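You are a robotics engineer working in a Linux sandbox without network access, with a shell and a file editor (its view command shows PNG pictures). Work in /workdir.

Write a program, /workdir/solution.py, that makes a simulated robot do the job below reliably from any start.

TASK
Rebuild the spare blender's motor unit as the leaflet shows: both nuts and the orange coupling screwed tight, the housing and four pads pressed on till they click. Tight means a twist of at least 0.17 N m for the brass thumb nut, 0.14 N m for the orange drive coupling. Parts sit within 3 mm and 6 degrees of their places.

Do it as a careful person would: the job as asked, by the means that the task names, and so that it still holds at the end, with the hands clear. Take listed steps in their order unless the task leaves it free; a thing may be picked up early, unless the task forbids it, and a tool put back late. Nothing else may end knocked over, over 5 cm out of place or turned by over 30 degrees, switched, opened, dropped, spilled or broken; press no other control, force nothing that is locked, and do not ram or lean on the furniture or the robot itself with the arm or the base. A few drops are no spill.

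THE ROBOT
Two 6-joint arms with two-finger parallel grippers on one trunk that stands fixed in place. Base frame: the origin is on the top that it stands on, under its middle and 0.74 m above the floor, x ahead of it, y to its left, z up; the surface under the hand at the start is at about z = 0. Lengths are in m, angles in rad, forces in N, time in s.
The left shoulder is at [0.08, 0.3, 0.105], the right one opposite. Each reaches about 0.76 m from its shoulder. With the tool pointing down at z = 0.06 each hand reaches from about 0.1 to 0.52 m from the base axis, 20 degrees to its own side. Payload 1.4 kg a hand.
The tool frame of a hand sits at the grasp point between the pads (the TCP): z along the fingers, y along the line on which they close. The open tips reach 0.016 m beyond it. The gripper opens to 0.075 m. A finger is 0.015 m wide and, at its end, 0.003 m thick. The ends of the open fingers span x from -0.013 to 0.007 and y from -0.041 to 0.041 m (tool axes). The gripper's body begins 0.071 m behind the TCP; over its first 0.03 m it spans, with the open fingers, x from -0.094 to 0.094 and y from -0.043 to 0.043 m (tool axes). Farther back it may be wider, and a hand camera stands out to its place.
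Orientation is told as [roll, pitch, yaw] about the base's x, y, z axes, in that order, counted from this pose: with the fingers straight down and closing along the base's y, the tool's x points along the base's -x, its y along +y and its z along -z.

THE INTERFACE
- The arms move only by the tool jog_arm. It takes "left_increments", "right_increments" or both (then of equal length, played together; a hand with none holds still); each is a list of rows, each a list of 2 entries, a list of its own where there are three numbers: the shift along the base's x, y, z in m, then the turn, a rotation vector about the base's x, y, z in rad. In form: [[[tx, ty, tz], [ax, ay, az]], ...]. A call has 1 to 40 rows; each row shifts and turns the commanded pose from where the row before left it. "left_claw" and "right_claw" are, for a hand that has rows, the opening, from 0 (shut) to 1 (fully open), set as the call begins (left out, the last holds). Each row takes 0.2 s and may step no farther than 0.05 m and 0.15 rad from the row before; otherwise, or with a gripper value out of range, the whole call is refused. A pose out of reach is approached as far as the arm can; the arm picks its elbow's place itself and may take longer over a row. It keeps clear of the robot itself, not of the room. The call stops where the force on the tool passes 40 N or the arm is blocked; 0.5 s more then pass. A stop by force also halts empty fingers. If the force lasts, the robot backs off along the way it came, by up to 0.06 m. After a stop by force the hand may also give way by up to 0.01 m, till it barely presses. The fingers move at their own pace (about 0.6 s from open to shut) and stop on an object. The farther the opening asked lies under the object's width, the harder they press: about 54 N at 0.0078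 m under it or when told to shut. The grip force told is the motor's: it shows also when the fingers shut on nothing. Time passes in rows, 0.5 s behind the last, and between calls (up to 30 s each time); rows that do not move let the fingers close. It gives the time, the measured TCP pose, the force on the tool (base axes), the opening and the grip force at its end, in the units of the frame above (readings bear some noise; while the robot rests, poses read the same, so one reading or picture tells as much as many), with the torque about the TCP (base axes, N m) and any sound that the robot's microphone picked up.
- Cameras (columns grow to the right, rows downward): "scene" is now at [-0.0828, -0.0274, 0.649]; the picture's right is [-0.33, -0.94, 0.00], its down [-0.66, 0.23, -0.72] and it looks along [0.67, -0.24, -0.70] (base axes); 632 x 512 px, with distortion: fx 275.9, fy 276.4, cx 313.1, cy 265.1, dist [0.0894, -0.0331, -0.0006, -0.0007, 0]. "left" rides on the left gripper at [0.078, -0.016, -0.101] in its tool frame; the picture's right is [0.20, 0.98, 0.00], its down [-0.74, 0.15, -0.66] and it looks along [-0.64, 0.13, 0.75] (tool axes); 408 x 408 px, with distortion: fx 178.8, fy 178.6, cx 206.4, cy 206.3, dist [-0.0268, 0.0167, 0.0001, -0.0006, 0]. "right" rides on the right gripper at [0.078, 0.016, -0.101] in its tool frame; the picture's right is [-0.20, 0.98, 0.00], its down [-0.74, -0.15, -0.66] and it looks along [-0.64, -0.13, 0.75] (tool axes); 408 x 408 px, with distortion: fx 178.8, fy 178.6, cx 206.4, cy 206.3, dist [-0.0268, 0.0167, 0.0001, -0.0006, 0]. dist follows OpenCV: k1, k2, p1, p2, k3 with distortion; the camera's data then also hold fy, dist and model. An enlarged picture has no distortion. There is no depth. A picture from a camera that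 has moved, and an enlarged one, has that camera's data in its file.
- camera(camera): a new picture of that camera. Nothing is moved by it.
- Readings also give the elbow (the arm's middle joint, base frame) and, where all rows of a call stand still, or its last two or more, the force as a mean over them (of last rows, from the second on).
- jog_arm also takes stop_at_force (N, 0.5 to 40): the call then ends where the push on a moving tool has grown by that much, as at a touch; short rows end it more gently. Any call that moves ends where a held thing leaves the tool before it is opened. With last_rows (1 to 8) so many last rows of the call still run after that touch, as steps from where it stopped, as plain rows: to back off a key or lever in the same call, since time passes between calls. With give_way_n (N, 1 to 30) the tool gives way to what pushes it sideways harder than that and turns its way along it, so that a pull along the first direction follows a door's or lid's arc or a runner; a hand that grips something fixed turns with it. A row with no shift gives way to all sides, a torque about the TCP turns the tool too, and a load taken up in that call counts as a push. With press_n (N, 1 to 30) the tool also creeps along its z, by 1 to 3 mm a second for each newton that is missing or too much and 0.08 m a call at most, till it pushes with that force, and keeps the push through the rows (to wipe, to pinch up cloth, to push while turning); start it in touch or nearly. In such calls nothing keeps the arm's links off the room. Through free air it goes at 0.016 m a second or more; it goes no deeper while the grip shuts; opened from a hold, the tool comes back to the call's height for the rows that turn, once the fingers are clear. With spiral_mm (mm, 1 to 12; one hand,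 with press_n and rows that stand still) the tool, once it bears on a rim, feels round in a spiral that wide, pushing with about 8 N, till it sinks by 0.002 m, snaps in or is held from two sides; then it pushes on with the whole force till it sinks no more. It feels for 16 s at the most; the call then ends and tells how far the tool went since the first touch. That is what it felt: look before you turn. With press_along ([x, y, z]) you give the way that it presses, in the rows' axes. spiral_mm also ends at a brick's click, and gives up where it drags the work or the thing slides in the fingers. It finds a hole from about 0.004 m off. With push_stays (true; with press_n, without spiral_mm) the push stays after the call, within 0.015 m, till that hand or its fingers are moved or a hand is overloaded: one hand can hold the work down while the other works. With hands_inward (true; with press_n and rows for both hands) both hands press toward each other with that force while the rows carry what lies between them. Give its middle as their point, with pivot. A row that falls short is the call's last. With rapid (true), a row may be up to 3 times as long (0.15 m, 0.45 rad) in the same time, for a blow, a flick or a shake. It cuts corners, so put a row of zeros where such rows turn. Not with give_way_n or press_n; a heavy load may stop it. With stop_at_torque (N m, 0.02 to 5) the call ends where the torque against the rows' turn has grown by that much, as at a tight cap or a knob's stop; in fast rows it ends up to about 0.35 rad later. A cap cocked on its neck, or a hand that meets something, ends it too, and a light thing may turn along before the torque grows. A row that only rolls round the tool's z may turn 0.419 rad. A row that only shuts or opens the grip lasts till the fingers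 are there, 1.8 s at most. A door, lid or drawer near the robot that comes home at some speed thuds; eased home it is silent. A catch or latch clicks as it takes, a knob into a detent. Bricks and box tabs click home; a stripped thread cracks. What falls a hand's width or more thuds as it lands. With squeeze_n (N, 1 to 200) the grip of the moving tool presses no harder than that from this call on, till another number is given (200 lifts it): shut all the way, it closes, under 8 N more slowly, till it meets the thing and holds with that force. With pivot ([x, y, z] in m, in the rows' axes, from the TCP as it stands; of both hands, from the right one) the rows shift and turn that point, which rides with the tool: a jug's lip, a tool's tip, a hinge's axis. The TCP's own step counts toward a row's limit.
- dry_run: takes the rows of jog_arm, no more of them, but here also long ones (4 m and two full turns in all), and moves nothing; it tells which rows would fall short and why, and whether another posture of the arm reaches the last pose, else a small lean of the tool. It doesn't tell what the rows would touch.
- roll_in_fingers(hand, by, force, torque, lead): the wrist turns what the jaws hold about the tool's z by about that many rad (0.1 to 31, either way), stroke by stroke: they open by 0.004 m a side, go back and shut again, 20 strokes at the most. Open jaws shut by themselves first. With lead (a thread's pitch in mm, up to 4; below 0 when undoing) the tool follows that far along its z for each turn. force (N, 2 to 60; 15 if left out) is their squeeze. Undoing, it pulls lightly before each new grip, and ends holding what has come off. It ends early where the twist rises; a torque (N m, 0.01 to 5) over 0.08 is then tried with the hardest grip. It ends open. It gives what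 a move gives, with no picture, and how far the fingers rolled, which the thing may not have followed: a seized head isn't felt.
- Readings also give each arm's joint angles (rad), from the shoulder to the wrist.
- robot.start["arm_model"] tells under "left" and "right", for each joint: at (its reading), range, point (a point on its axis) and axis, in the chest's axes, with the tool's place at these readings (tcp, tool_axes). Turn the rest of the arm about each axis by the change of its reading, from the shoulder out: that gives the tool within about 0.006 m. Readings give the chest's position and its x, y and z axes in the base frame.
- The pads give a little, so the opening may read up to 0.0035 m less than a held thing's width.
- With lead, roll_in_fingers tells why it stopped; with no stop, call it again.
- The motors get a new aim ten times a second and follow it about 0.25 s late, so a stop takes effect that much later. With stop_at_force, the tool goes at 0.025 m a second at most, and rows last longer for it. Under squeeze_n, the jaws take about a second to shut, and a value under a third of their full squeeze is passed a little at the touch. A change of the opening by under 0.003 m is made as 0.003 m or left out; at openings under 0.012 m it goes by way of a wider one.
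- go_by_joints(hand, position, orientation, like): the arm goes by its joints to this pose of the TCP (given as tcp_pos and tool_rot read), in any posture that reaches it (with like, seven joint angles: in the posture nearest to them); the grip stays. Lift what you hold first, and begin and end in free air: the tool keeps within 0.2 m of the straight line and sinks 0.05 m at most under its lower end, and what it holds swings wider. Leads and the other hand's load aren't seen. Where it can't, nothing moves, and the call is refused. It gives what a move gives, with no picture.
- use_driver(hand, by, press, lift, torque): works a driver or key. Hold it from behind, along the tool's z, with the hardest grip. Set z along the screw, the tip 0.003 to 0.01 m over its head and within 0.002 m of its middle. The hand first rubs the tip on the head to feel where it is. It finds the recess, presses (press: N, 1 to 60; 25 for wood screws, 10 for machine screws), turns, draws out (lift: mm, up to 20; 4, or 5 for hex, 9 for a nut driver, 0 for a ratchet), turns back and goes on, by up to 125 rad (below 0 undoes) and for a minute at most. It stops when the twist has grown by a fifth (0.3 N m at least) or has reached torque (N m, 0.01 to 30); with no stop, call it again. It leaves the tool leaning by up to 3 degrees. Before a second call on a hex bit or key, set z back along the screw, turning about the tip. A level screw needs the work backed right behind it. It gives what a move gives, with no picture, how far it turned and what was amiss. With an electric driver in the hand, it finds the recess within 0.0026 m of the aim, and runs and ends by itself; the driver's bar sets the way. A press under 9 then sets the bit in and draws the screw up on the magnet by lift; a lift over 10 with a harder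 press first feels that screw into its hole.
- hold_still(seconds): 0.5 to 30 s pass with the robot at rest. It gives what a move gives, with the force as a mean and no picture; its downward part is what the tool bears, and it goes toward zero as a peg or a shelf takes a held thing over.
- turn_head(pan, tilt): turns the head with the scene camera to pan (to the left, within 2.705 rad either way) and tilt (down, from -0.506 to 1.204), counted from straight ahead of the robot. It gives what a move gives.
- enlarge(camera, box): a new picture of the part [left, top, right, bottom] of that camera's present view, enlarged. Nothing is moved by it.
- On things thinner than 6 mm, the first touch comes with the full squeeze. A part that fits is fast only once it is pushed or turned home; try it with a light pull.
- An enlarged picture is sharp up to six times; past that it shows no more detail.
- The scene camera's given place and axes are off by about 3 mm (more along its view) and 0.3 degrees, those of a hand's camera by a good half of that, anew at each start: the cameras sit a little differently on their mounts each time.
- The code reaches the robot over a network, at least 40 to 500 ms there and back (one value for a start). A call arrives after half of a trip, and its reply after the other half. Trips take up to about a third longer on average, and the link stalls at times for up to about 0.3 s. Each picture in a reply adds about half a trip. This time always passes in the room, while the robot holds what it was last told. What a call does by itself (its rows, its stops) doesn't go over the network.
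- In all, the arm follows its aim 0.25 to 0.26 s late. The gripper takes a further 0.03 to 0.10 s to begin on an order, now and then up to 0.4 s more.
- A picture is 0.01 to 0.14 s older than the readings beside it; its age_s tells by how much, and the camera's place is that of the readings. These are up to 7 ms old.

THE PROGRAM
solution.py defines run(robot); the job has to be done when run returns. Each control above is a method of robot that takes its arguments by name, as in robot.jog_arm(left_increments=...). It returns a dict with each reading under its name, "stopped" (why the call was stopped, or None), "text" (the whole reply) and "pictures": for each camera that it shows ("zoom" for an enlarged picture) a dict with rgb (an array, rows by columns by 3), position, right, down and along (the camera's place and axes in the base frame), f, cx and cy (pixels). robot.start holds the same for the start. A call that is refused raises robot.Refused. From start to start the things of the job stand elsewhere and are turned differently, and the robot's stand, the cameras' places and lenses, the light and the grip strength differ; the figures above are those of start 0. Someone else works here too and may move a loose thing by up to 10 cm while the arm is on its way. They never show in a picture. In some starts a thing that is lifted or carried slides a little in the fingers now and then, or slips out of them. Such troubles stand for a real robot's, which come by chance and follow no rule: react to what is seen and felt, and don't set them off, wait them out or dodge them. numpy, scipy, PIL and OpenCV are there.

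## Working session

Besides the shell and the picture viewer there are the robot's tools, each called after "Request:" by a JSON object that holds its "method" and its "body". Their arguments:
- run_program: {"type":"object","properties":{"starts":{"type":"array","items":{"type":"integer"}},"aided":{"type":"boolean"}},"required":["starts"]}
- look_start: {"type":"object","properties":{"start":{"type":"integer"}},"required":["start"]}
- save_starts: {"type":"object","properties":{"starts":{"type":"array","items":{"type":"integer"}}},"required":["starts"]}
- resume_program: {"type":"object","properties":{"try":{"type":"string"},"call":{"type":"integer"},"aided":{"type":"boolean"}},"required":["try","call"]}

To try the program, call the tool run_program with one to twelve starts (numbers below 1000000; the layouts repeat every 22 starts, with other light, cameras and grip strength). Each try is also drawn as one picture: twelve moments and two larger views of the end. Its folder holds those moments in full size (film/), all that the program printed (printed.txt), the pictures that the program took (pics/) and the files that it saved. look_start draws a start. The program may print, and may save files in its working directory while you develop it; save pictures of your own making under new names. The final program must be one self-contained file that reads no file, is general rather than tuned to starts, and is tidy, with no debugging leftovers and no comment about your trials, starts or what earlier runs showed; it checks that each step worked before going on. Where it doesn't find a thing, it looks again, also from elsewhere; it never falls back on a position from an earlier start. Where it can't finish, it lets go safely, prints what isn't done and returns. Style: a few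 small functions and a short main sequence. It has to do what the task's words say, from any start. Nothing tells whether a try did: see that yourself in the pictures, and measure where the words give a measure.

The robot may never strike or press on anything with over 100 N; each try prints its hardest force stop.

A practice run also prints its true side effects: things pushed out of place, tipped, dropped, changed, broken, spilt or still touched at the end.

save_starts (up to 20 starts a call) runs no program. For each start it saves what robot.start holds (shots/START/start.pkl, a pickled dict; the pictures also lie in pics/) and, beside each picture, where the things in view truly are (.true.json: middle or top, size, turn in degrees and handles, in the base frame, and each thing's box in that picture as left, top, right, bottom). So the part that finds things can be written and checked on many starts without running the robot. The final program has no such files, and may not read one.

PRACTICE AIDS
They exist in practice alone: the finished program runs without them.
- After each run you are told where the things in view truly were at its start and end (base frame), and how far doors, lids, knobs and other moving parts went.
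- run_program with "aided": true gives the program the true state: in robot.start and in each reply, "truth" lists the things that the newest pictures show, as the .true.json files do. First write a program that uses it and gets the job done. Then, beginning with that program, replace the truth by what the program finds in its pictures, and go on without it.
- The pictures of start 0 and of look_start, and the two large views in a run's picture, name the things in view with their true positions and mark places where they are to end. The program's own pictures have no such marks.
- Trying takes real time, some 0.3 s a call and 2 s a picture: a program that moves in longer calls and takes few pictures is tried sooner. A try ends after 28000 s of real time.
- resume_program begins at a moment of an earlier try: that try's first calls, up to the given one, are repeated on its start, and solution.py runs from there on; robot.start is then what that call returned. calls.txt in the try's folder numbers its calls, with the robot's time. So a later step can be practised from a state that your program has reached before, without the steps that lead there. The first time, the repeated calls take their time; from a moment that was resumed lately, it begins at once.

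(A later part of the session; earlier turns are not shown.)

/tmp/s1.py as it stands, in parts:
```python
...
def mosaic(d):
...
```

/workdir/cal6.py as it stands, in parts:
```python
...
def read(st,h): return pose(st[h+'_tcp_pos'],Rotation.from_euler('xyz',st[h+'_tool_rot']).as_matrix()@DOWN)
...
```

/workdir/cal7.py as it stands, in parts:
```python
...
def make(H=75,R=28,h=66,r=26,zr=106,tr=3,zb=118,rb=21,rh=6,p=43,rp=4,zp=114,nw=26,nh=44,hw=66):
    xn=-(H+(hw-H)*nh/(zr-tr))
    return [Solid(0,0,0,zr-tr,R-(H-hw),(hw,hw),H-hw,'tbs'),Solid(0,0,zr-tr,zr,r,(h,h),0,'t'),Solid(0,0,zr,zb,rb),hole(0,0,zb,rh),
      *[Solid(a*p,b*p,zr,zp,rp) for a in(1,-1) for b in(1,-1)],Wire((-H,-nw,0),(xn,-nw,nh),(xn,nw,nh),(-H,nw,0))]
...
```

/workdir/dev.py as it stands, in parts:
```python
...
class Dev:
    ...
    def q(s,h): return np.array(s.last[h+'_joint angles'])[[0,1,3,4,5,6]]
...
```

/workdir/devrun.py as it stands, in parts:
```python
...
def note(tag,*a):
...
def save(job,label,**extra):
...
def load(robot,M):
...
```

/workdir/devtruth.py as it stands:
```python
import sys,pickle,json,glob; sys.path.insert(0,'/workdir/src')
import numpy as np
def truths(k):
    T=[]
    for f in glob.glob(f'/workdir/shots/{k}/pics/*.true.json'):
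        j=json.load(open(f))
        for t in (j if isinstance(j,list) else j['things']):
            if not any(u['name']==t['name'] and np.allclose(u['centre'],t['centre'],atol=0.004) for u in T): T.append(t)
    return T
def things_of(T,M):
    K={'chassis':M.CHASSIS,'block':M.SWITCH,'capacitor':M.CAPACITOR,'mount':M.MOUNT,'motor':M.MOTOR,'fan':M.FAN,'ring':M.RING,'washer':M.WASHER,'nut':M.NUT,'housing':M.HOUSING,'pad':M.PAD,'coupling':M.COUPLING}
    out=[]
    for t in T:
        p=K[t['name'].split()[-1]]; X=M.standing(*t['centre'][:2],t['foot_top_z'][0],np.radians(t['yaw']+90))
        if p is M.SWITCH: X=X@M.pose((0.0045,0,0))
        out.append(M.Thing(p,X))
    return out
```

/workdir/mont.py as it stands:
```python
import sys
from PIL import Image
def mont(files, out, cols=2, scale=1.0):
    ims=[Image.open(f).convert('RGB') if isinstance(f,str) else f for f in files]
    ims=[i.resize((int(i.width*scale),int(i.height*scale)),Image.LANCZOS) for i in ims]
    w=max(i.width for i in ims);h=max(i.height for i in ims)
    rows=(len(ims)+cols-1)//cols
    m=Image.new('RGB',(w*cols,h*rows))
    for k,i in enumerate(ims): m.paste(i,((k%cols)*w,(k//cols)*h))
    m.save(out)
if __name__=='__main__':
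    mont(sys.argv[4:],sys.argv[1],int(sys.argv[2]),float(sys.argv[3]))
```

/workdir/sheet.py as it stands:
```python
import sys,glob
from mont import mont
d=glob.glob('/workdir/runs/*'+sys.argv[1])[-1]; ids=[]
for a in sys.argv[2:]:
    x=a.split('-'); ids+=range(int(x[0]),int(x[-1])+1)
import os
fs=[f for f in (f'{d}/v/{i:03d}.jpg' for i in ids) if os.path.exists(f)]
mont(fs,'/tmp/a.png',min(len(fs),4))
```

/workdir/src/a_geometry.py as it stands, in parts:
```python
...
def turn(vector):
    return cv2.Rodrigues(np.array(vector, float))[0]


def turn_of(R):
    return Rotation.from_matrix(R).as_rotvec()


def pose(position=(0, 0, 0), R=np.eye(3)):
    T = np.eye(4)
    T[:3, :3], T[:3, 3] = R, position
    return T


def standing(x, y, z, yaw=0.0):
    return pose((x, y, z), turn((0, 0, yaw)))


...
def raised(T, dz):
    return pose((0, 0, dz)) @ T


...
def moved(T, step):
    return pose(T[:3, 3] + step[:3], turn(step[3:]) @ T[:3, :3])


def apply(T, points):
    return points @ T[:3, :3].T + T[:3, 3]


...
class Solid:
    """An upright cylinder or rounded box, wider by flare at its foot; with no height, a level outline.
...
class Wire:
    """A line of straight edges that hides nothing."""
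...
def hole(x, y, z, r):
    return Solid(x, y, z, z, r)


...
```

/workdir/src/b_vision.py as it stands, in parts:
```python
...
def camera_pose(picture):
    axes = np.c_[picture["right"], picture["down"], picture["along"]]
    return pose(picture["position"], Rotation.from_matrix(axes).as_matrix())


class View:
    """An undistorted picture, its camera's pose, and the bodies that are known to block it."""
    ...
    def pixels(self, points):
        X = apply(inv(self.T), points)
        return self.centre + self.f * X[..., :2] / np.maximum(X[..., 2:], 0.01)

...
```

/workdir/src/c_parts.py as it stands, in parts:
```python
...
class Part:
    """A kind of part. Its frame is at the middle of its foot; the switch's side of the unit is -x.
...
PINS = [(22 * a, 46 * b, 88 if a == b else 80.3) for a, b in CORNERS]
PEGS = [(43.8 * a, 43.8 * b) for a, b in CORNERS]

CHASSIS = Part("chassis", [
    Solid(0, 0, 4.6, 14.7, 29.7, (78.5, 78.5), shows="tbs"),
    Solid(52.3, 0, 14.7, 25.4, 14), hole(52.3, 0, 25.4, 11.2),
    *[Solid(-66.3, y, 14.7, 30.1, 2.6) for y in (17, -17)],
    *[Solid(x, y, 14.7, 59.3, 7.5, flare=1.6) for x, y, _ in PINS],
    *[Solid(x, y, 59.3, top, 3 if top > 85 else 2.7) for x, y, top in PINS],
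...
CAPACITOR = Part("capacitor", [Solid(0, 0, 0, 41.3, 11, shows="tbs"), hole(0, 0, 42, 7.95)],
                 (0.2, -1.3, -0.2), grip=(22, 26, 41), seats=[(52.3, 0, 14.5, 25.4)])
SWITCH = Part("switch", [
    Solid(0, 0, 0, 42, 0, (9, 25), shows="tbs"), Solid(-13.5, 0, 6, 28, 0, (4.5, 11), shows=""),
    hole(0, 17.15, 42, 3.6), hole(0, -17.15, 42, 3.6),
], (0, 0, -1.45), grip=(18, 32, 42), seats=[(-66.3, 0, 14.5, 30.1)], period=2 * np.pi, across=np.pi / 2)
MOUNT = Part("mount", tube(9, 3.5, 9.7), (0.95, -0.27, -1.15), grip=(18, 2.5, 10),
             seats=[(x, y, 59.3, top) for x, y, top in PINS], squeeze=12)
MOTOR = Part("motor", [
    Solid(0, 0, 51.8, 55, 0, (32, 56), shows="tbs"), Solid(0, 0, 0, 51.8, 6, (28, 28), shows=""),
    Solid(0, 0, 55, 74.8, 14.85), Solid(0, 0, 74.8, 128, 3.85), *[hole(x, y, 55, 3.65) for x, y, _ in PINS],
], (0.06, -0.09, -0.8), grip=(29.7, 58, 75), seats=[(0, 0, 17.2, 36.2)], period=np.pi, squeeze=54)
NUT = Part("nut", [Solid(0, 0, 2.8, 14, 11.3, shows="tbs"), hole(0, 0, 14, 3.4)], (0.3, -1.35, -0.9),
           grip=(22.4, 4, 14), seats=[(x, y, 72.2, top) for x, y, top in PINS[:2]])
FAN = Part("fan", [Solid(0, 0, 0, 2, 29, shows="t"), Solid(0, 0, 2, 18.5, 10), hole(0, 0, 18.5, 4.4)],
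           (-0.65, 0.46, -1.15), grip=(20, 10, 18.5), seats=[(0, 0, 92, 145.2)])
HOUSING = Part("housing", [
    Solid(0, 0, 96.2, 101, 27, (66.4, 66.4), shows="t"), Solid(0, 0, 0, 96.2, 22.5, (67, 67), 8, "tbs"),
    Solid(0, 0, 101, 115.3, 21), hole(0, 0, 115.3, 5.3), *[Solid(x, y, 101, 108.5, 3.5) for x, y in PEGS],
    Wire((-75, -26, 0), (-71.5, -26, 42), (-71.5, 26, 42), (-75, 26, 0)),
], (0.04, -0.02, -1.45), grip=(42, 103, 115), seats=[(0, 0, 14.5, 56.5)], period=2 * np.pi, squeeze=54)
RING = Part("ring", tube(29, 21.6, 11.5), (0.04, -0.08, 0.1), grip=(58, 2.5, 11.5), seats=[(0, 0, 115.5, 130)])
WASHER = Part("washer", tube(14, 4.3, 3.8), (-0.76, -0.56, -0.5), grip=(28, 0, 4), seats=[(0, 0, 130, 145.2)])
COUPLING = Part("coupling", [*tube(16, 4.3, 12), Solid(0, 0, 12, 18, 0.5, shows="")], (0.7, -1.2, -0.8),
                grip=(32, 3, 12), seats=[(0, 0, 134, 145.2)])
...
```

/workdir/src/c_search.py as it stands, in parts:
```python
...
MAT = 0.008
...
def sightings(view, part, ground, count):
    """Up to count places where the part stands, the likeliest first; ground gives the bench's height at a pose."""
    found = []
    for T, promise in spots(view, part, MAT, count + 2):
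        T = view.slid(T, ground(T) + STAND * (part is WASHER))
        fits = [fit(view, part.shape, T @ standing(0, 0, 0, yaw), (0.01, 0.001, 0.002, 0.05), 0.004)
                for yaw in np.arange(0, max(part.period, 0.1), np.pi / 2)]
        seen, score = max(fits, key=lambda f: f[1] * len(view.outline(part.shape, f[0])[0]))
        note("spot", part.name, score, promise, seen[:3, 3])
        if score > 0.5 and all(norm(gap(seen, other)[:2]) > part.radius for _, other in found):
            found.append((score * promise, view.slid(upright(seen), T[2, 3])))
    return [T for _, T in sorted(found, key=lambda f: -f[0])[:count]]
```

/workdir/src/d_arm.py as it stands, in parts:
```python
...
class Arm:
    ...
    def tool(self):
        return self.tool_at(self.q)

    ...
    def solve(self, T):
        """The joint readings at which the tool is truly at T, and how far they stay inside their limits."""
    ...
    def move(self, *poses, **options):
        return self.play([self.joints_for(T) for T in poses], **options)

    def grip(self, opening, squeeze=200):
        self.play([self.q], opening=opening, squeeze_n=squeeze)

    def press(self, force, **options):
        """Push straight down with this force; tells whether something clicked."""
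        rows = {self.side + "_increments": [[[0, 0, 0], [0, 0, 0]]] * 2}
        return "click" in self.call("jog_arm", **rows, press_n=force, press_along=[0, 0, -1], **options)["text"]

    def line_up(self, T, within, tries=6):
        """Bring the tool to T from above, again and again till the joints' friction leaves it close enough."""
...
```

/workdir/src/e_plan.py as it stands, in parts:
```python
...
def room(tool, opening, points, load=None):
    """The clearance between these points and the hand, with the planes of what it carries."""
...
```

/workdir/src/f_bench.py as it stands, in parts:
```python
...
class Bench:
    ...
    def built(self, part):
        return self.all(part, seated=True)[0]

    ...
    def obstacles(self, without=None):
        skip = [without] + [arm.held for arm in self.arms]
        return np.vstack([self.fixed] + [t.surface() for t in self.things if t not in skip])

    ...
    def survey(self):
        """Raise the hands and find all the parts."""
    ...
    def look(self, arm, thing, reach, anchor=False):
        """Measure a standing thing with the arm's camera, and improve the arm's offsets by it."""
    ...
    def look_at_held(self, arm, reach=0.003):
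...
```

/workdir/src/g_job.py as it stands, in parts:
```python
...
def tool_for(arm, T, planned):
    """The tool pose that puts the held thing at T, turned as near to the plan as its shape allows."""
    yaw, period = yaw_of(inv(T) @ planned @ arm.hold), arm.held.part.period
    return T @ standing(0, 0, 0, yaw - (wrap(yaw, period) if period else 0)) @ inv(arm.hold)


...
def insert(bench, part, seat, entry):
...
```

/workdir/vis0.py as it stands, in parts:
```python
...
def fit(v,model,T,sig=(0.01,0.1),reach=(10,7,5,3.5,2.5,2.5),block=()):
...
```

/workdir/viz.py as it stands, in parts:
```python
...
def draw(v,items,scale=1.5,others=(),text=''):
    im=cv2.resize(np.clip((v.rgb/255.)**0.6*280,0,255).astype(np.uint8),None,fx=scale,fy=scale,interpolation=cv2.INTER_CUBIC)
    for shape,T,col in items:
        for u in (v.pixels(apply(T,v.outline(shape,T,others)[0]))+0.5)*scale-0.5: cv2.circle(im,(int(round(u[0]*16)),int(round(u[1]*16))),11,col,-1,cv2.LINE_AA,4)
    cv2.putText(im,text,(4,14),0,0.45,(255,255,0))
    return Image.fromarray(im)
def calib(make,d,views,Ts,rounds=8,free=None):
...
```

```bash
cd /workdir && grep -h "sank" runs/012_start0/log.txt runs/012_start21/log.txt runs/012_start2/log.txt| cut -c1-400; grep -h "since the first" runs/012_start21/log.txt runs/012_start2/log.txt | cut -c1-110; tail -12 runs/012_start21/log.txt | cut -c1-150; python3 sheet.py 012_start21 27-30 65-68 74-77; ls runs/012_start21/v | tail -1
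```

```text
 216.6   < jog_arm the right tool went since the first touch: [0.0015, 0.0003, -0.0289] | stopped in row 2 (right hand): it sank and bears again, or is held from two sides; the commanded pose is now the measured one
 265.4   < jog_arm the left tool went since the first touch: [0.0006, 0.0001, -0.0282] | stopped in row 2 (left hand): it sank and bears again, or is held from two sides; the commanded pose is now the measured one
 316.0   < jog_arm the left tool went since the first touch: [0.0011, 0.0001, -0.0198] | stopped in row 2 (left hand): it sank and bears again, or is held from two sides; the commanded pose is now the measured one
  80.4   < jog_arm the left tool went since the first touch: [0.0011, -0.0004, 0.0]
 142.2   < jog_arm the left tool went since the first touch: [0.0001, 0.0004, -0.0004]
 207.7   < jog_arm the left tool went since the first touch: [0.0007, -0.0002, -0.001]
 265.4   < jog_arm the left tool went since the first touch: [0.0006, 0.0001, -0.0282] | stopped in row 2 (lef
 316.0   < jog_arm the left tool went since the first touch: [0.0011, 0.0001, -0.0198] | stopped in row 2 (lef
 361.2   < jog_arm the left tool went since the first touch: [0.0004, 0.0, 0.0]
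 432.4   < jog_arm the left tool went since the first touch: [0.0003, 0.0, -0.0004]
  76.1   < jog_arm the left tool went since the first touch: [0.001, 0.0001, 0.0]
 137.5   < jog_arm the left tool went since the first touch: [0.0005, 0.0003, -0.0004]
 194.6   < jog_arm the left tool went since the first touch: [0.0005, 0.0, -0.0001]
 254.7   < jog_arm the left tool went since the first touch: [0.0002, 0.0003, 0.0001]
 324.6   < jog_arm the left tool went since the first touch: [0.0001, 0.0001, -0.0006]
 464.2 look #70 nut 0.80 d [-1.9  0.7 -2.8 -4.8  7.1  0.1] at [303.3 431.    5.2]
 466.9 line_up 0 [-0.  -0.2  0.4 -5.5 -1.5  3.8]
 466.9 look #71 nut 0.72 d [ 0.8  0.4 -0.8  3.   6.  -0. ] at [305.5 432.1   7.2]
 468.8 at grip [-0.   0.5  0.6  1.5  6.5 -4.5]
 470.6 gripped 0.0208 22.8 [-0.7 -0.  -0.9 -2.6  5.4 -0.8]
 476.7 travel left -0.07 0 None [  1.8   2.4   6.6 -16.6  -9.9  -1.1]
 476.7 look #72 chassis 0.81 d [ 0.6 -1.8  1.9  2.6 -6.7 -6.6] at [341.   77.3   1.3]
 476.7 held #73 nut 0.82 d [  0.9   0.1   0.4 -18.    7.8  -0.2] at [379.7 115.8 107.2]
 482.0 line_up 1 [-0.2 -0.6  0.1 -2.6 -0.6 -4.7]
 482.0 look #74 chassis 0.84 d [ 1.3  0.8  0.8 -5.  -2.8  5. ] at [341.3  77.    1.2]
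 482.0 held #75 nut 0.84 d [ -0.   -0.1  -0.  -10.3   1.1   0. ] at [377.  112.2  92.7]
 484.6 CHECKPOINT nut hover call 231
075.pkl
```

View /tmp/a.png

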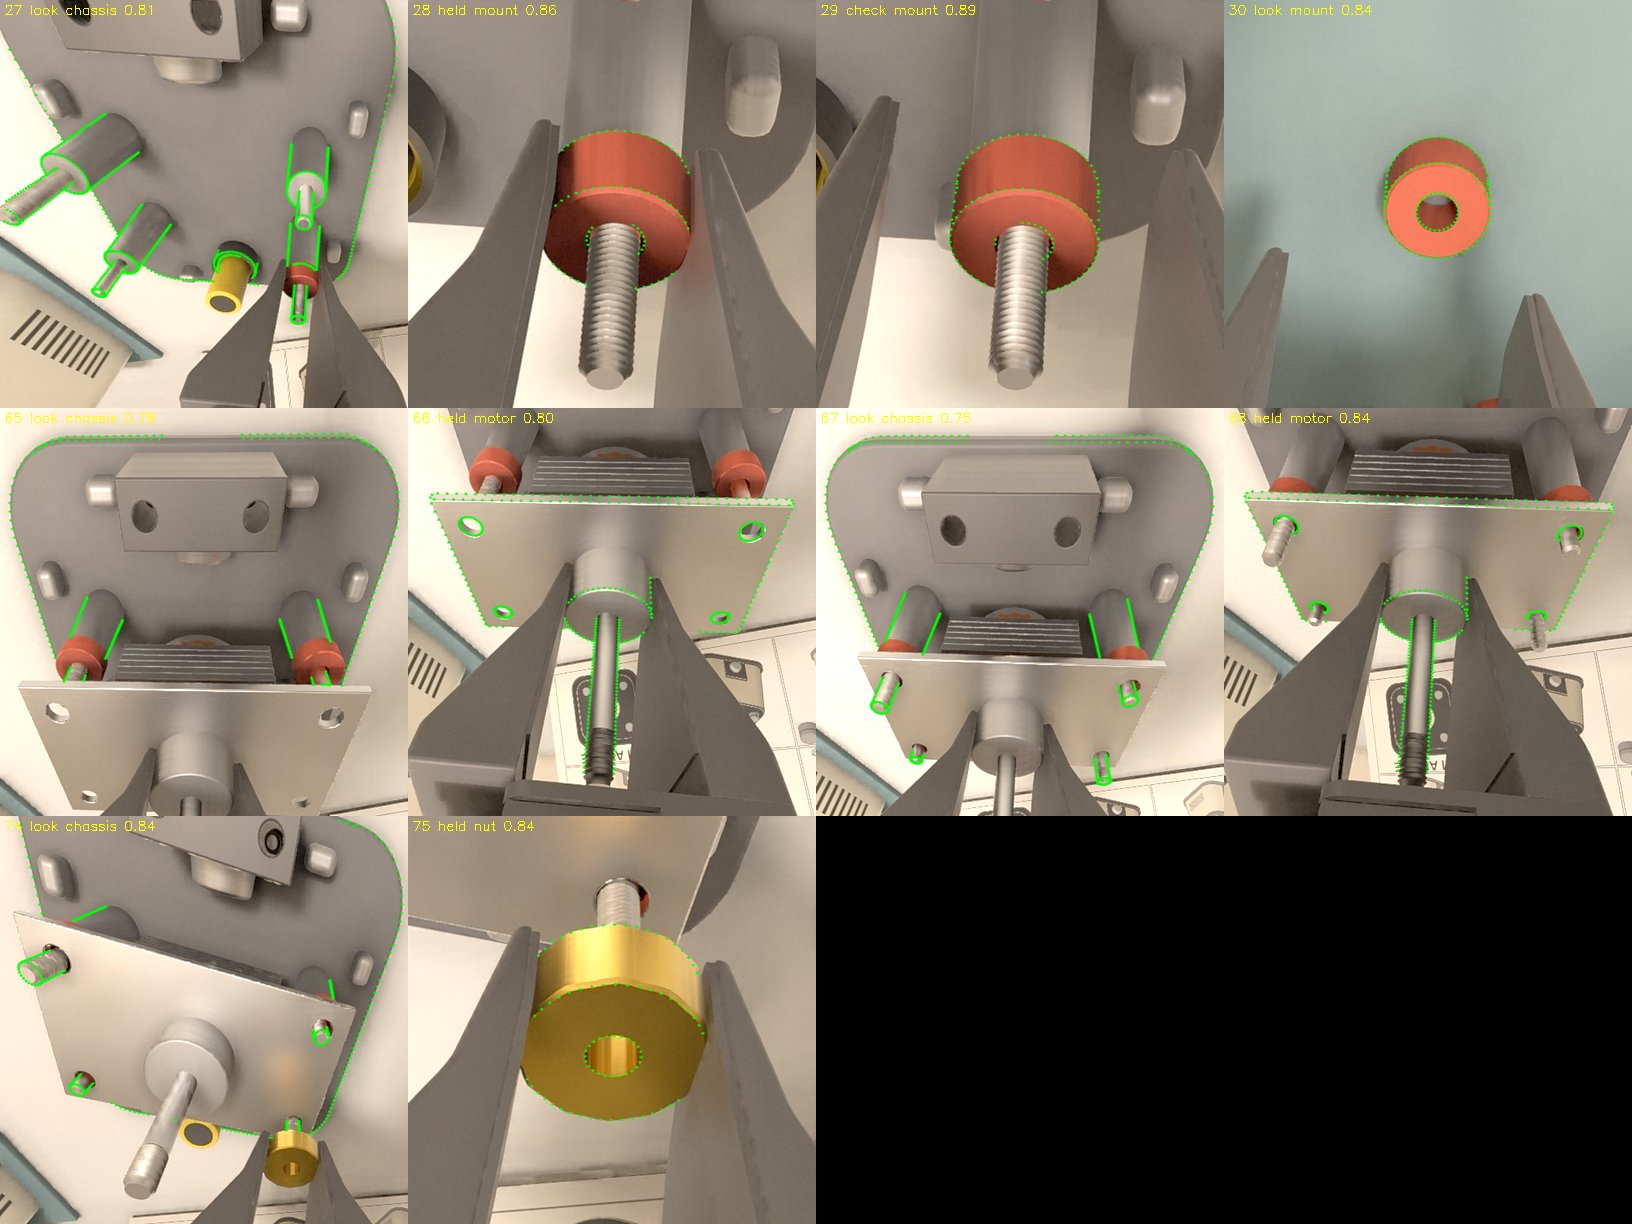

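```bash
cd /workdir && cat > /tmp/s4.py <<'EOF'
import sys; sys.path.insert(0,'/tmp')
from s1 import mosaic,pickle,time,Image,mont
from c_search import *
import c_search as M
from devtruth import *
np.set_printoptions(precision=1)
R={}; ims=[]
for k in (0,1,2,6,11,15,21):
    d=pickle.load(open(f'/workdir/runs/011_start{k}/survey.pkl','rb')); v=mosaic(d); th=things_of(d['truth'],M)
    F=[fit(v,t.part.shape,t.T,(0.01,0.002,0.002,0.05),0.012)[0] for t in th]
    c=lambda t,T:apply(T,np.array([0,0,t.part.height/2]))
    # camera pose from all things
    ok=[i for i,t in enumerate(th) if t.part in(CHASSIS,CAPACITOR,MOUNT,MOTOR,RING,FAN,SWITCH)]
    X=np.array([c(th[i],th[i].T) for i in ok]); U=v.pixels(np.array([c(th[i],F[i]) for i in ok])); K=np.array([[v.f,0,v.centre[0]],[0,v.f,v.centre[1]],[0,0,1]]); W=inv(v.T)
    _,r,t_=cv2.solvePnP(X,U,K,None,turn_of(W[:3,:3]).reshape(3,1).copy(),W[:3,3].reshape(3,1).copy(),True); T2=inv(pose(t_.ravel(),turn(r.ravel())))
    for t,T in zip(th,F):
        p=c(t,T2@inv(v.T)@T)-T2[:3,3]; q=c(t,t.T); s=norm(q[:2]-T2[:2,3])/norm(p[:2])
        R.setdefault(t.part.name,[]).append(((T2[2,3]+p[2]*s-q[2])*1000))
    v.T=T2; pickle.dump((v,[(t.part.name,t.T) for t in th]),open(f'/tmp/sv{k}.pkl','wb'))
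for n,r in R.items(): print(n,'dz %.2f +- %.2f'%(np.mean(r),np.std(r)))
EOF
export OMP_NUM_THREADS=1 OPENBLAS_NUM_THREADS=1; python3 /tmp/s4.py; python3 - <<'EOF'
import sys; sys.path.insert(0,'/workdir')
import pickle,numpy as np
from PIL import Image
from mont import mont
d=pickle.load(open('/workdir/runs/005_start2/data.pkl','rb')); print(type(d),d.keys() if hasattr(d,'keys') else len(d)); P=d['pics']; print(len(P),type(P), list(P.keys()) if hasattr(P,'keys') else [(p.keys() if hasattr(p,'keys') else type(p)) for p in P[:1]])
EOF
cat cal7.py; sed -n 1,12p cal5.py
```

```text
<class 'dict'> dict_keys(['log', 'pics', 'start'])
36 <class 'list'> [dict_keys(['position', 'right', 'down', 'along', 'f', 'cx', 'cy', 'fy', 'dist', 'model', 'age_s', 'rgb', 'cam', 'box', 'tag', 'state'])]
from viz import *
D=pickle.load(open('runs/005_start2/data.pkl','rb')); P=D['pics']
def make(H=75,R=28,h=66,r=26,zr=106,tr=3,zb=118,rb=21,rh=6,p=43,rp=4,zp=114,nw=26,nh=44,hw=66):
    xn=-(H+(hw-H)*nh/(zr-tr))
    return [Solid(0,0,0,zr-tr,R-(H-hw),(hw,hw),H-hw,'tbs'),Solid(0,0,zr-tr,zr,r,(h,h),0,'t'),Solid(0,0,zr,zb,rb),hole(0,0,zb,rh),
      *[Solid(a*p,b*p,zr,zp,rp) for a in(1,-1) for b in(1,-1)],Wire((-H,-nw,0),(xn,-nw,nh),(xn,nw,nh),(-H,nw,0))]
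d=dict(H=75,R=30,h=66,r=22,zr=106,tr=3,zb=118,rb=21,rh=6,p=43,rp=4,zp=114,nw=26,nh=44,hw=66)
T0=standing(0.437,-0.251,0.008,np.radians(3))
vs=[View(P[i],camera_pose(P[i])) for i in(3,35,34)]
Ts=[fit(v,make(**d),T0,(.01,.01,.05,.05),0.02)[0] for v in vs]
d,Ts=calib(make,d,vs,Ts,12,[k for k in d if k not in('H',)])
for T in Ts: print(T[:3,3]*1000,turn_of(T[:3,:3])*57.3)
mont([draw(v,[(make(**d),T,(0,255,0))]) for v,T in zip(vs[:2],Ts)]+[Image.fromarray(P[19]['rgb']).resize((948,766))],'/tmp/a.png',2)
import pickle,numpy as np
from dev import *
from vis0 import *
np.set_printoptions(linewidth=200,suppress=True,precision=1)
D=pickle.load(open('runs/006_start2/data.pkl','rb'))
F=[p for p in D['pics'] if p['tag']=='finger']; T=[p for p in D['pics'] if p['tag']=='tip']
PP=dict(F0=F[0],F2=F[2],T1=T[1],T3=T[3])
st=F[0]['state']; Tt=pose(st['left_tcp_pos'],Rot.from_euler('xyz',st['left_tool_rot']).as_matrix()@DOWN); C=np.linalg.inv(Tt)@View(F[0]).T; print(C[:3,3]*1000)
def ray(k,u,v):
    p=PP[k]; u=(u+.5)/2-.5; v=(v+.5)/2-.5; d=C[:3,:3]@[(u-p['cx'])/p['f'],(v-p['cy'])/p['f'],1]; return d/np.linalg.norm(d)
def tri(sg,**o):
    A=0;b=0Traceback (most recent call last):
  File "/tmp/s4.py", line 2, in <module>
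    from s1 import mosaic,pickle,time,Image,mont
ImportError: cannot import name 'Image' from 's1' (/tmp/s1.py)
```

```bash
cd /workdir && sed -i 's/,Image,mont$//' /tmp/s4.py && export OMP_NUM_THREADS=1 OPENBLAS_NUM_THREADS=1; python3 /tmp/s4.py; cat > /tmp/c1.py <<'EOF'
import sys; sys.path.insert(0,'/workdir')
from viz import *
from c_search import *
import glob
def loadv(f):
    d=pickle.load(open(f,'rb')); v=View(dict(rgb=cv2.imdecode(d['rgb'],1),f=d['f'],cx=d['centre'][0],cy=d['centre'][1]),d['T'],d.get('blockers',[])+d.get('others',[])); return v,d
if __name__=='__main__':
    ims=[]
    for k in (0,6):
        v,th=pickle.load(open(f'/tmp/sv{k}.pkl','rb'))
        for n in ('switch','nut','pad','coupling','washer','ring'):
            T=next((T for m,T in th if m==n),None)
            if T is None: T=sightings(v,COUPLING,lambda T:MAT,1)[0]
            u=v.pixels(apply(T,np.array([0,0,globals()[n.upper()].height/2]))); h=65 if n in('switch','ring') else 35
            ims.append(Image.fromarray(v.rgb).crop((int(u[0]-h),int(u[1]-h),int(u[0]+h),int(u[1]+h))).resize((260,260),Image.BICUBIC))
    P=pickle.load(open('/workdir/runs/005_start2/data.pkl','rb'))['pics']; print([(i,p['tag'],p['cam']) for i,p in enumerate(P)])
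    mont(ims,'/tmp/a.png',6)
EOF
python3 -c "
import builtins; builtins.note=lambda *a:0
import runpy; runpy.run_path('/tmp/c1.py',run_name='__main__')"
```

```text
chassis dz -0.81 +- 0.43
switch dz -0.14 +- 0.40
capacitor dz 0.44 +- 0.29
mount dz 0.07 +- 0.28
motor dz -0.92 +- 0.27
fan dz 0.57 +- 0.14
ring dz 0.78 +- 0.14
washer dz 1.07 +- 0.71
nut dz -0.79 +- 0.33
housing dz 2.15 +- 0.50
pad dz -0.19 +- 0.81
[(0, 'scene', 'scene'), (1, 'chassis', 'scene'), (2, 'motor', 'scene'), (3, 'housing', 'scene'), (4, 'block', 'scene'), (5, 'ch0', 'left'), (6, 'chz0', 'left'), (7, 'ch1', 'left'), (8, 'chz1', 'left'), (9, 'ch2', 'left'), (10, 'chz2', 'left'), (11, 'ch3', 'left'), (12, 'chz3', 'left'), (13, 'block', 'left'), (14, 'blockz', 'left'), (15, 'capacitor', 'left'), (16, 'capacitorz', 'left'), (17, 'mount', 'left'), (18, 'mountz', 'left'), (19, 'hand', 'scene'), (20, 'nut', 'left'), (21, 'nutz', 'left'), (22, 'fan', 'left'), (23, 'fanz', 'left'), (24, 'motor', 'left'), (25, 'motorz', 'left'), (26, 'pad', 'right'), (27, 'padz', 'right'), (28, 'ring', 'right'), (29, 'ringz', 'right'), (30, 'coupling', 'right'), (31, 'couplingz', 'right'), (32, 'washer', 'right'), (33, 'washerz', 'right'), (34, 'housing', 'right'), (35, 'housingz', 'right')]
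```

View /tmp/a.png

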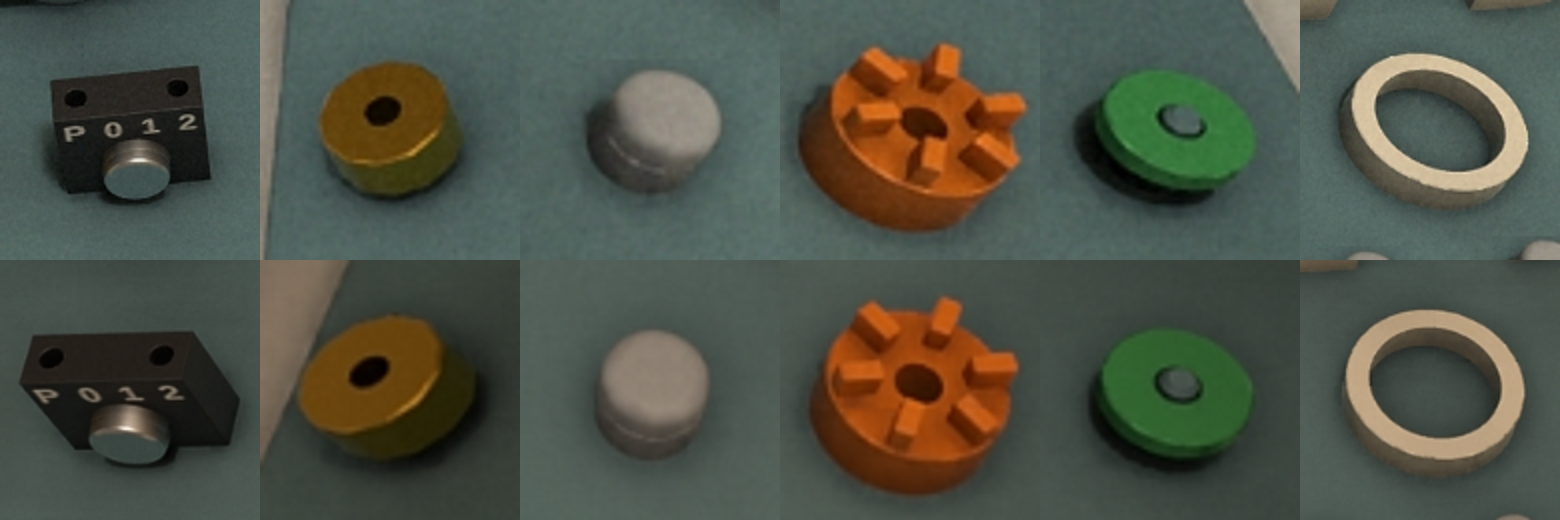

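```bash
cd /workdir && cat > cal8.py <<'EOF'
import sys; sys.path.insert(0,'/tmp')
import builtins; builtins.note=lambda *a:0
from c1 import *
from devtruth import *
import c_search as M
P=pickle.load(open('runs/005_start2/data.pkl','rb'))['pics']
SV=[pickle.load(open(f'/tmp/sv{k}.pkl','rb')) for k in (0,1,2,6,11,15,21)]
def crop(v,T,r):
    u=v.pixels(T[:3,3]+(0,0,r/2)); h=int(1.7*r*v.f/norm(T[:3,3]-v.T[:3,3])); a=np.maximum(u.astype(int)-h,0)
    return View(dict(rgb=v.rgb[a[1]:a[1]+2*h,a[0]:a[0]+2*h],f=v.f,cx=v.centre[0]-a[0],cy=v.centre[1]-a[1]),v.T)
def survey(n,r): 
    o=[(crop(v,T,r),T) for v,th in SV for T in [T for m,T in th if m==n][:1]]; return [a for a,b in o],[b for a,b in o]
def close(i,shape,T): v=View(P[i],camera_pose(P[i])); return v,fit(v,shape,fit(v,shape,T,(.01,.01,.03,.05),0.025)[0],(.01,.01,.03,.05),0.004)[0]
out=[]
def show(make,d,vs,Ts,ids): out.extend(draw(vs[i],[(make(**d),Ts[i],(0,255,0))],400/vs[i].rgb.shape[1]) for i in ids)
def circle(x,z,r): return Wire(*[(x,r*np.cos(a),z+r*np.sin(a)) for a in np.linspace(0,2*np.pi,17)])
if __name__=='__main__':
    mk=lambda x,z,r,hy,rh:[Solid(0,0,0,42,0,(9,25),shows='tbs'),hole(0,hy,42,rh),hole(0,-hy,42,rh),circle(x,z,r)]
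    d=dict(x=-18,z=17,r=10.5,hy=17.15,rh=3.6); vs,Ts=survey('switch',0.04); v,T=close(14,mk(**d),standing(0.3495,0.25,0.008)); vs.append(v);Ts.append(T)
    d,Ts=calib(mk,d,vs,Ts,8,['z','r','hy','rh']); show(mk,d,vs,Ts,[0,-1])
    mk=lambda z0,z1,r,rh:[Solid(0,0,z0,z1,r,shows='tbs'),hole(0,0,14,rh)]
    d=dict(z0=1.5,z1=13.3,r=11.3,rh=3.4); o=[loadv(f'runs/012_start21/v/{i:03d}.pkl') for i in(70,71,73)]; vs=[a for a,b in o]; Ts=[b['fit'] for a,b in o]
    d,Ts=calib(mk,d,vs,Ts,8,['z0','z1','rh']); show(mk,d,vs,Ts,[1])
    mk=lambda z0,z1,r:[Solid(0,0,z0,z1,r,shows='tbs')]
    d=dict(z0=0,z1=13.5,r=9); v,T=close(27,mk(**d),standing(0.244,-0.208,0.008)); d,Ts=calib(mk,d,[v],[T],6,['z1']); show(mk,d,[v],Ts,[0])
    for i,p,T in((29,RING,standing(0.306,-0.249,0.008)),(31,COUPLING,standing(0.313,-0.369,0.008)),(33,WASHER,standing(0.4,-0.404,0.016)),(23,FAN,standing(0.455,0.41,0.008))):
        v,T=close(i,p.shape,T); show(lambda:p.shape,{},[v],[T],[0])
    def mk(H=75,R=28,z0=0,h=66,r=26,zr=106,tr=3,rb=21,rh=6,p=43,rp=4,zp=114,nw=26,nh=44,hw=66):
        xn=-(H+(hw-H)*(nh-z0)/(zr-tr-z0))
        return [Solid(0,0,z0,zr-tr,R-(H-hw),(hw,hw),H-hw,'tbs'),Solid(0,0,zr-tr,zr,r,(h,h),0,'t'),Solid(0,0,zr,118,rb),hole(0,0,118,rh),
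          *[Solid(a*p,b*p,zr,zp,rp) for a in(1,-1) for b in(1,-1)],Wire((-H,-nw,z0),(xn,-nw,nh),(xn,nw,nh),(-H,nw,z0))]
    d=dict(H=75,R=30.5,z0=1,h=66.4,r=27,zr=103.7,tr=4.8,rb=21,rh=5.3,p=43.8,rp=3.5,zp=111.2,nw=26,nh=44,hw=67)
    vs,Ts=survey('housing',0.11); T0=[T.copy() for T in Ts]
    for i in (35,34): v,T=close(i,mk(**d),standing(0.437,-0.251,0.008,0.05)); vs.append(v); Ts.append(T)
    d,Ts=calib(mk,d,vs,Ts,10,[k for k in d if k!='H']); show(mk,d,vs,Ts,[0,3,-1,-2]); print(np.array([gap(a,b)*1000 for a,b in zip(T0,Ts)]))
    mont(out,'/tmp/a.png',4)
EOF
export OMP_NUM_THREADS=1 OPENBLAS_NUM_THREADS=1; time python3 cal8.py
```

```text
z=17.18(0.04) r=11.30(0.02) hy=17.15(0.02) rh=3.47(0.01) [0.87, 0.9, 0.86, 0.84, 0.87, 0.8, 0.81, 0.79]
z0=2.05(0.07) z1=13.96(0.02) rh=3.44(0.01) [0.74, 0.72, 0.68]
z1=13.07(0.23) [0.93]
R=29.65(0.08) z0=1.20(0.09) h=66.59(0.03) r=27.11(0.09) zr=102.71(0.03) tr=4.60(0.05) rb=20.98(0.03) rh=5.85(0.02) p=43.95(0.02) rp=3.52(0.01) zp=110.39(0.03) nw=25.99(0.02) nh=43.09(0.06) hw=67.10(0.03) [0.85, 0.87, 0.86, 0.82, 0.84, 0.83, 0.82, 0.9, 0.88]
[[-0.68  0.36  1.08 -0.69 -3.1   9.79]
 [-0.8   0.43  1.89 -2.69 -3.76  2.94]
 [-1.35  0.9   1.95 -3.3  -6.49 -5.  ]
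 [-1.61  0.36  1.74 -2.2  -0.98  5.47]
 [-1.24 -0.14  1.7  -3.14 -5.6   3.22]
 [-1.58  0.16  3.24 -4.52 -5.8  -9.96]
 [-1.27  0.58  3.12 -4.5  -6.52 -6.27]]
real	1m38.165s
user	1m36.462s
sys	0m1.174s
```

View /tmp/a.png

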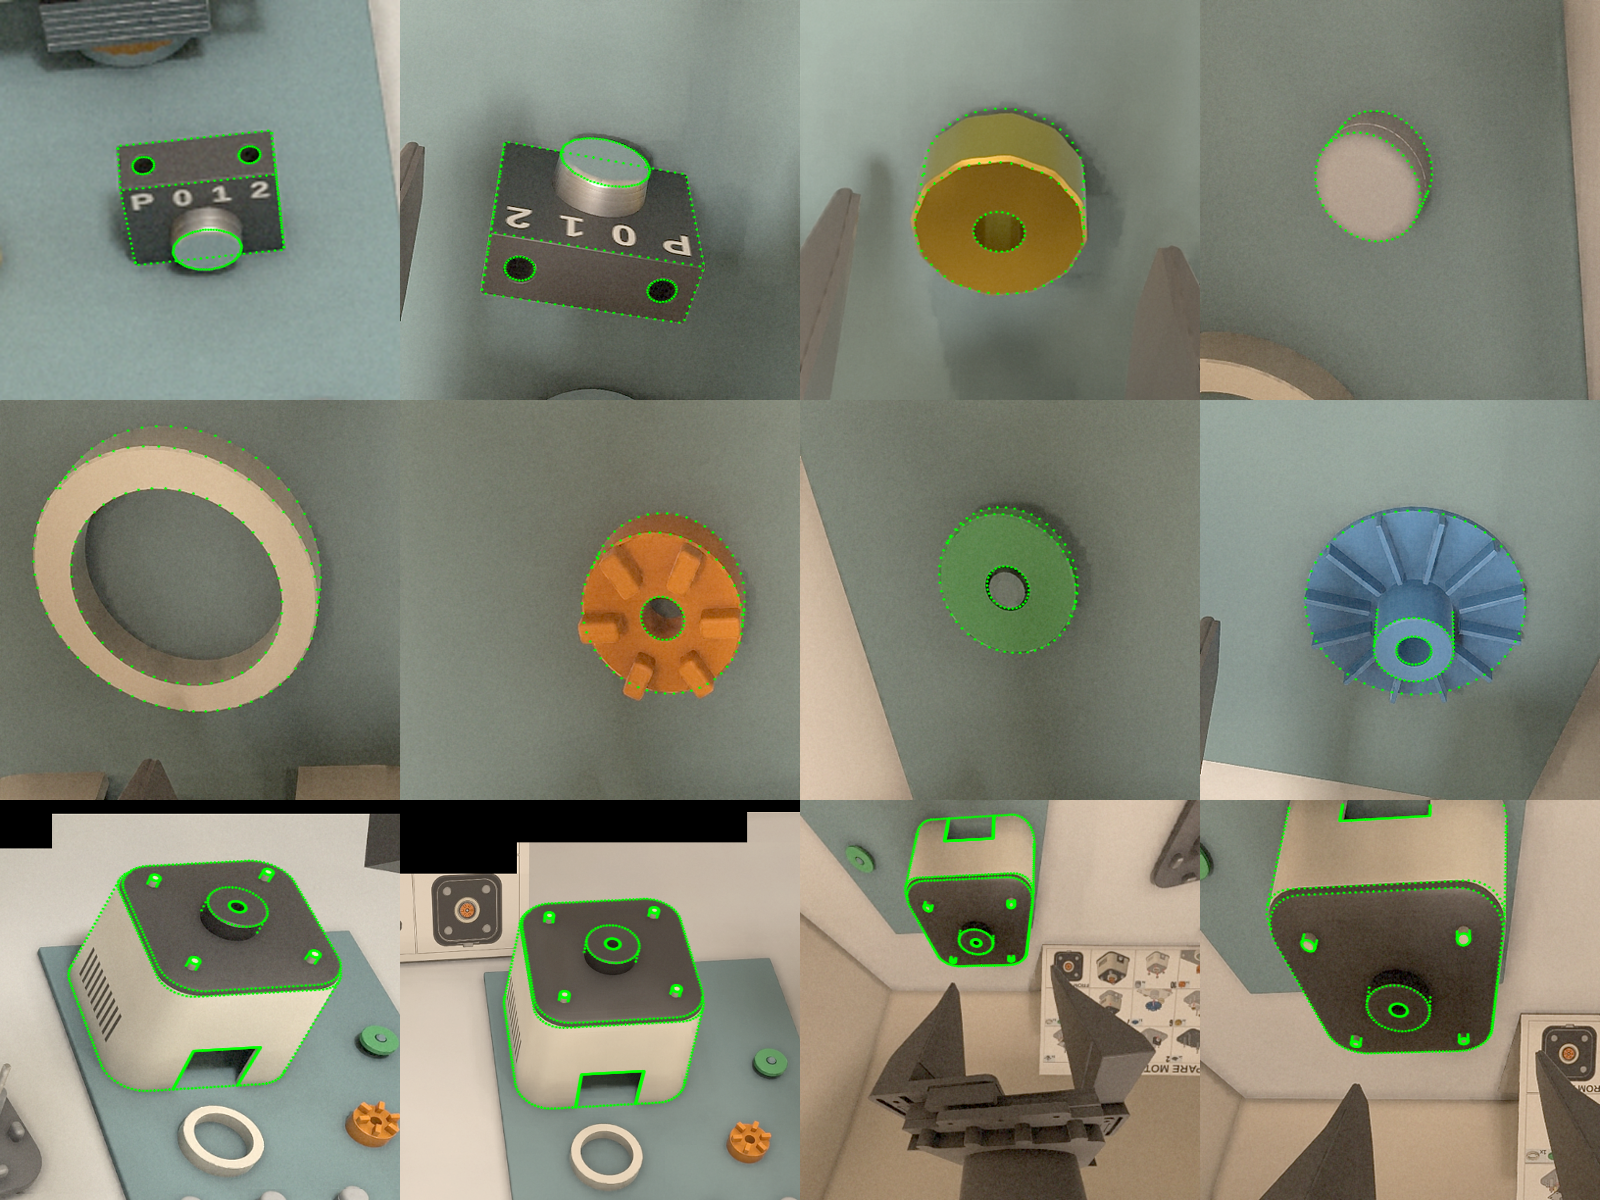

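```bash
cd /workdir
python3 - <<'EOF'
s=open('src/c_parts.py').read()
s=s.replace('''Solid(-13.5, 0, 6, 28, 0, (4.5, 11), shows=""),
    hole(0, 17.15, 42, 3.6), hole(0, -17.15, 42, 3.6),''','''hole(0, 17.15, 42, 3.5), hole(0, -17.15, 42, 3.5),
    Solid(-13.5, 0, 7, 27, 0, (4.4, 10), shows=""),
    Wire(*[(-18, 11.3 * np.cos(a), 17.2 + 11.3 * np.sin(a)) for a in np.linspace(0, 2 * np.pi, 17)]),''')
s=s.replace("Solid(0, 0, 2.8, 14, 11.3,","Solid(0, 0, 2.6, 13.7, 11.3,")
a=s.index('HOUSING = Part(');b=s.index('RING = Part')
s=s[:a]+'''HOUSING = Part("housing", [
    Solid(0, 0, 99.3, 103.8, 27, (66.6, 66.6), shows="t"), Solid(0, 0, 2.3, 99.3, 21.8, (67.1, 67.1), 7.9, "tbs"),
    Solid(0, 0, 103.8, 118.5, 21), hole(0, 0, 118.5, 5.8), *[Solid(x, y, 103.8, 111.5, 3.5) for x, y in PEGS],
    Wire((-75, -26, 2.3), (-71.6, -26, 44.2), (-71.6, 26, 44.2), (-75, 26, 2.3)),
], (0.04, -0.02, -1.45), grip=(42, 106, 118), seats=[(0, 0, 13, 55)], period=2 * np.pi, squeeze=54)
'''+s[b:]
s=s.replace("PEGS = [(43.8 * a, 43.8 * b)","PEGS = [(44 * a, 44 * b)")
open('src/c_parts.py','w').write(s)
s=open('src/c_search.py').read()
s=s.replace("key=lambda f: f[1] * len(","key=lambda f: (f[1] - 0.3) * len(")
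open('src/c_search.py','w').write(s)
s=open('src/d_arm.py').read()
s=s.replace('''    def press(self, force, **options):
        """Push straight down with this force; tells whether something clicked."""
        rows = {self.side + "_increments": [[[0, 0, 0], [0, 0, 0]]] * 2}''','''    def press(self, force, depth=0.0, **options):
        """Sink by up to about depth and push down with this force; tells whether something clicked."""
        rows = {self.side + "_increments": [[[0, 0, 0], [0, 0, 0]]] * (int(depth / 0.003) + 3)}''')
open('src/d_arm.py','w').write(s)
EOF
cat > solution.py <<'EOF'
import sys; sys.path.insert(0,'/workdir')
from devrun import *
import g_job as M
from g_job import *
def swung(T,axis,angle,dz=0): return standing(axis[0],axis[1],dz,angle)@pose((-axis[0],-axis[1],0))@T
def run(robot):
    robot,b,label=load(robot,M)
    arm=next(a for a in b.arms if a.held); nut=arm.held; ch=b.built(CHASSIS); seat,entry=NUT.seats[0]; place=b.extra['place']; S=arm.side
    over=lambda h: tool_for(arm,ch.T@raised(seat,h),place)
    def rd(tag): note(tag,'rel',gap(over(0),arm.tool),'F',arm.readings[S+'_ft_force'],'M',arm.readings[S+'_moment'],'w',arm.opening,arm.readings[S+'_finger_force'])
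    arm.line_up(over(entry+0.002),0.0006); rd('hover')
    arm.press(3,0.02); rd('pressed'); b.look(arm,ch,0.003); b.look_at_held(arm); rd('seen')
    axis=(ch.T@seat)[:3,3]; pts=b.obstacles()
    ok=lambda a:arm.solve(swung(over(0),axis,a))[1]>0.05 and room(swung(over(0),axis,a),0.032,pts)>0.002
    lo=hi=0
    while ok(lo-0.1): lo-=0.1
    while ok(hi+0.1): hi+=0.1
    note('range',lo,hi,'tilt',float(np.arccos(-arm.tool[2,2])))
    def turn_by(a,**o):
        T=arm.tool; c=(T@arm.hold)[:3,3]
        return arm.move(*[swung(T,c,x) for x in np.linspace(0,a,int(abs(a)/0.135)+2)[1:]],**o)
    a=lo
    for i in range(5):
        for k in range(2): turn_by(a/2,press_n=3,press_along=[0,0,-1]); rd('turned %.2f'%(a/2))
        b.look_at_held(arm); h=((arm.tool@arm.hold)[2,3]-axis[2]); note('HEIGHT',h*1000)
        arm.grip(NUT.width+0.009)
        T=arm.tool; arm.move(*[swung(T,axis,x) for x in np.linspace(0,hi-lo,int((hi-lo)/0.4)+2)[1:-1]],swung(over(h),axis,hi),rapid=True,spin=0.43,pace=0.1); rd('back')
        arm.move(swung(over(h),axis,hi)); rd('back2')
        arm.grip(0,15); rd('grip'); arm.hold=inv(arm.tool)@standing(*axis[:2],axis[2]+h); arm.hold[1,3]=0; a=lo-hi
    b.look_at_held(arm); save(b,'nut5',place=place,lo=lo,hi=hi)
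EOF
```

```text
(no output)
```

Request:
{"method": "resume_program", "body": {"try": "012_start21", "call": 231}}

```text
start 21: the program crashed; ended at 502 s after 14 calls; force stops 0; side effects: bd nut1 is still touched; picture: runs/013_start21/film.png
truly, at the start (base frame, m): blender chassis middle [0.334, 0.078, 0.044], turned -112.0 degrees; speed switch block middle [0.301, 0.294, 0.029], turned -89.0 degrees; yellow capacitor middle [0.303, 0.374, 0.029], turned -89.0 degrees; red rubber mount middle [0.217, 0.442, 0.013], turned -89.0 degrees; red rubber mount middle [0.218, 0.382, 0.013], turned -89.0 degrees; red rubber mount middle [0.219, 0.322, 0.013], turned -89.0 degrees; red rubber mount middle [0.221, 0.262, 0.013], turned -89.0 degrees; blender motor middle [0.406, 0.316, 0.072], turned -88.0 degrees; blue cooling fan middle [0.407, 0.456, 0.018], turned -89.0 degrees; cream seat ring middle [0.278, -0.191, 0.014], turned -92.0 degrees; green washer middle [0.357, -0.354, 0.018], turned -92.0 degrees; brass thumb nut middle [0.301, 0.484, 0.015], turned -89.0 degrees; brass thumb nut middle [0.302, 0.429, 0.015], turned -89.0 degrees; cream housing middle [0.407, -0.207, 0.067], turned -92.0 degrees; grey jug pad middle [0.22, -0.144, 0.016], turned -92.0 degrees; grey jug pad middle [0.217, -0.204, 0.016], turned -92.0 degrees
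truly, at the end (base frame, m): blender chassis middle [0.334, 0.078, 0.044], turned -112.0 degrees; speed switch block middle [0.277, 0.102, 0.035], turned 68.0 degrees; yellow capacitor middle [0.383, 0.057, 0.035], turned -140.0 degrees; red rubber mount middle [0.332, 0.129, 0.063], turned -146.0 degrees; red rubber mount middle [0.338, 0.026, 0.063], turned 156.0 degrees; red rubber mount middle [0.296, 0.044, 0.063], turned 155.0 degrees; blender motor middle [0.334, 0.078, 0.082], turned -113.0 degrees; cream seat ring middle [0.278, -0.191, 0.014], turned -92.0 degrees; green washer middle [0.357, -0.354, 0.018], turned -92.0 degrees; brass thumb nut middle [0.301, 0.484, 0.015], turned -89.0 degrees; brass thumb nut middle [0.363, 0.116, 0.083], turned -109.0 degrees; cream housing middle [0.407, -0.207, 0.067], turned -92.0 degrees; grey jug pad middle [0.22, -0.144, 0.016], turned -92.0 degrees; grey jug pad middle [0.217, -0.204, 0.016], turned -92.0 degrees; grey jug pad middle [0.215, -0.264, 0.016], turned -92.0 degrees; grey jug pad middle [0.213, -0.324, 0.016], turned -92.0 degrees
Traceback (most recent call last):
  File "solution.py", line 25, in run
    b.look_at_held(arm); h=((arm.tool@arm.hold)[2,3]-axis[2]); note('HEIGHT',h*1000)
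    ~~~~~~~~~~~~~~^^^^^
  File "/workdir/src/f_bench.py", line 97, in look_at_held
    raise Trouble(f"the {thing} is not in the fingers as it was")
a_geometry.Trouble: the nut is not in the fingers as it was
```

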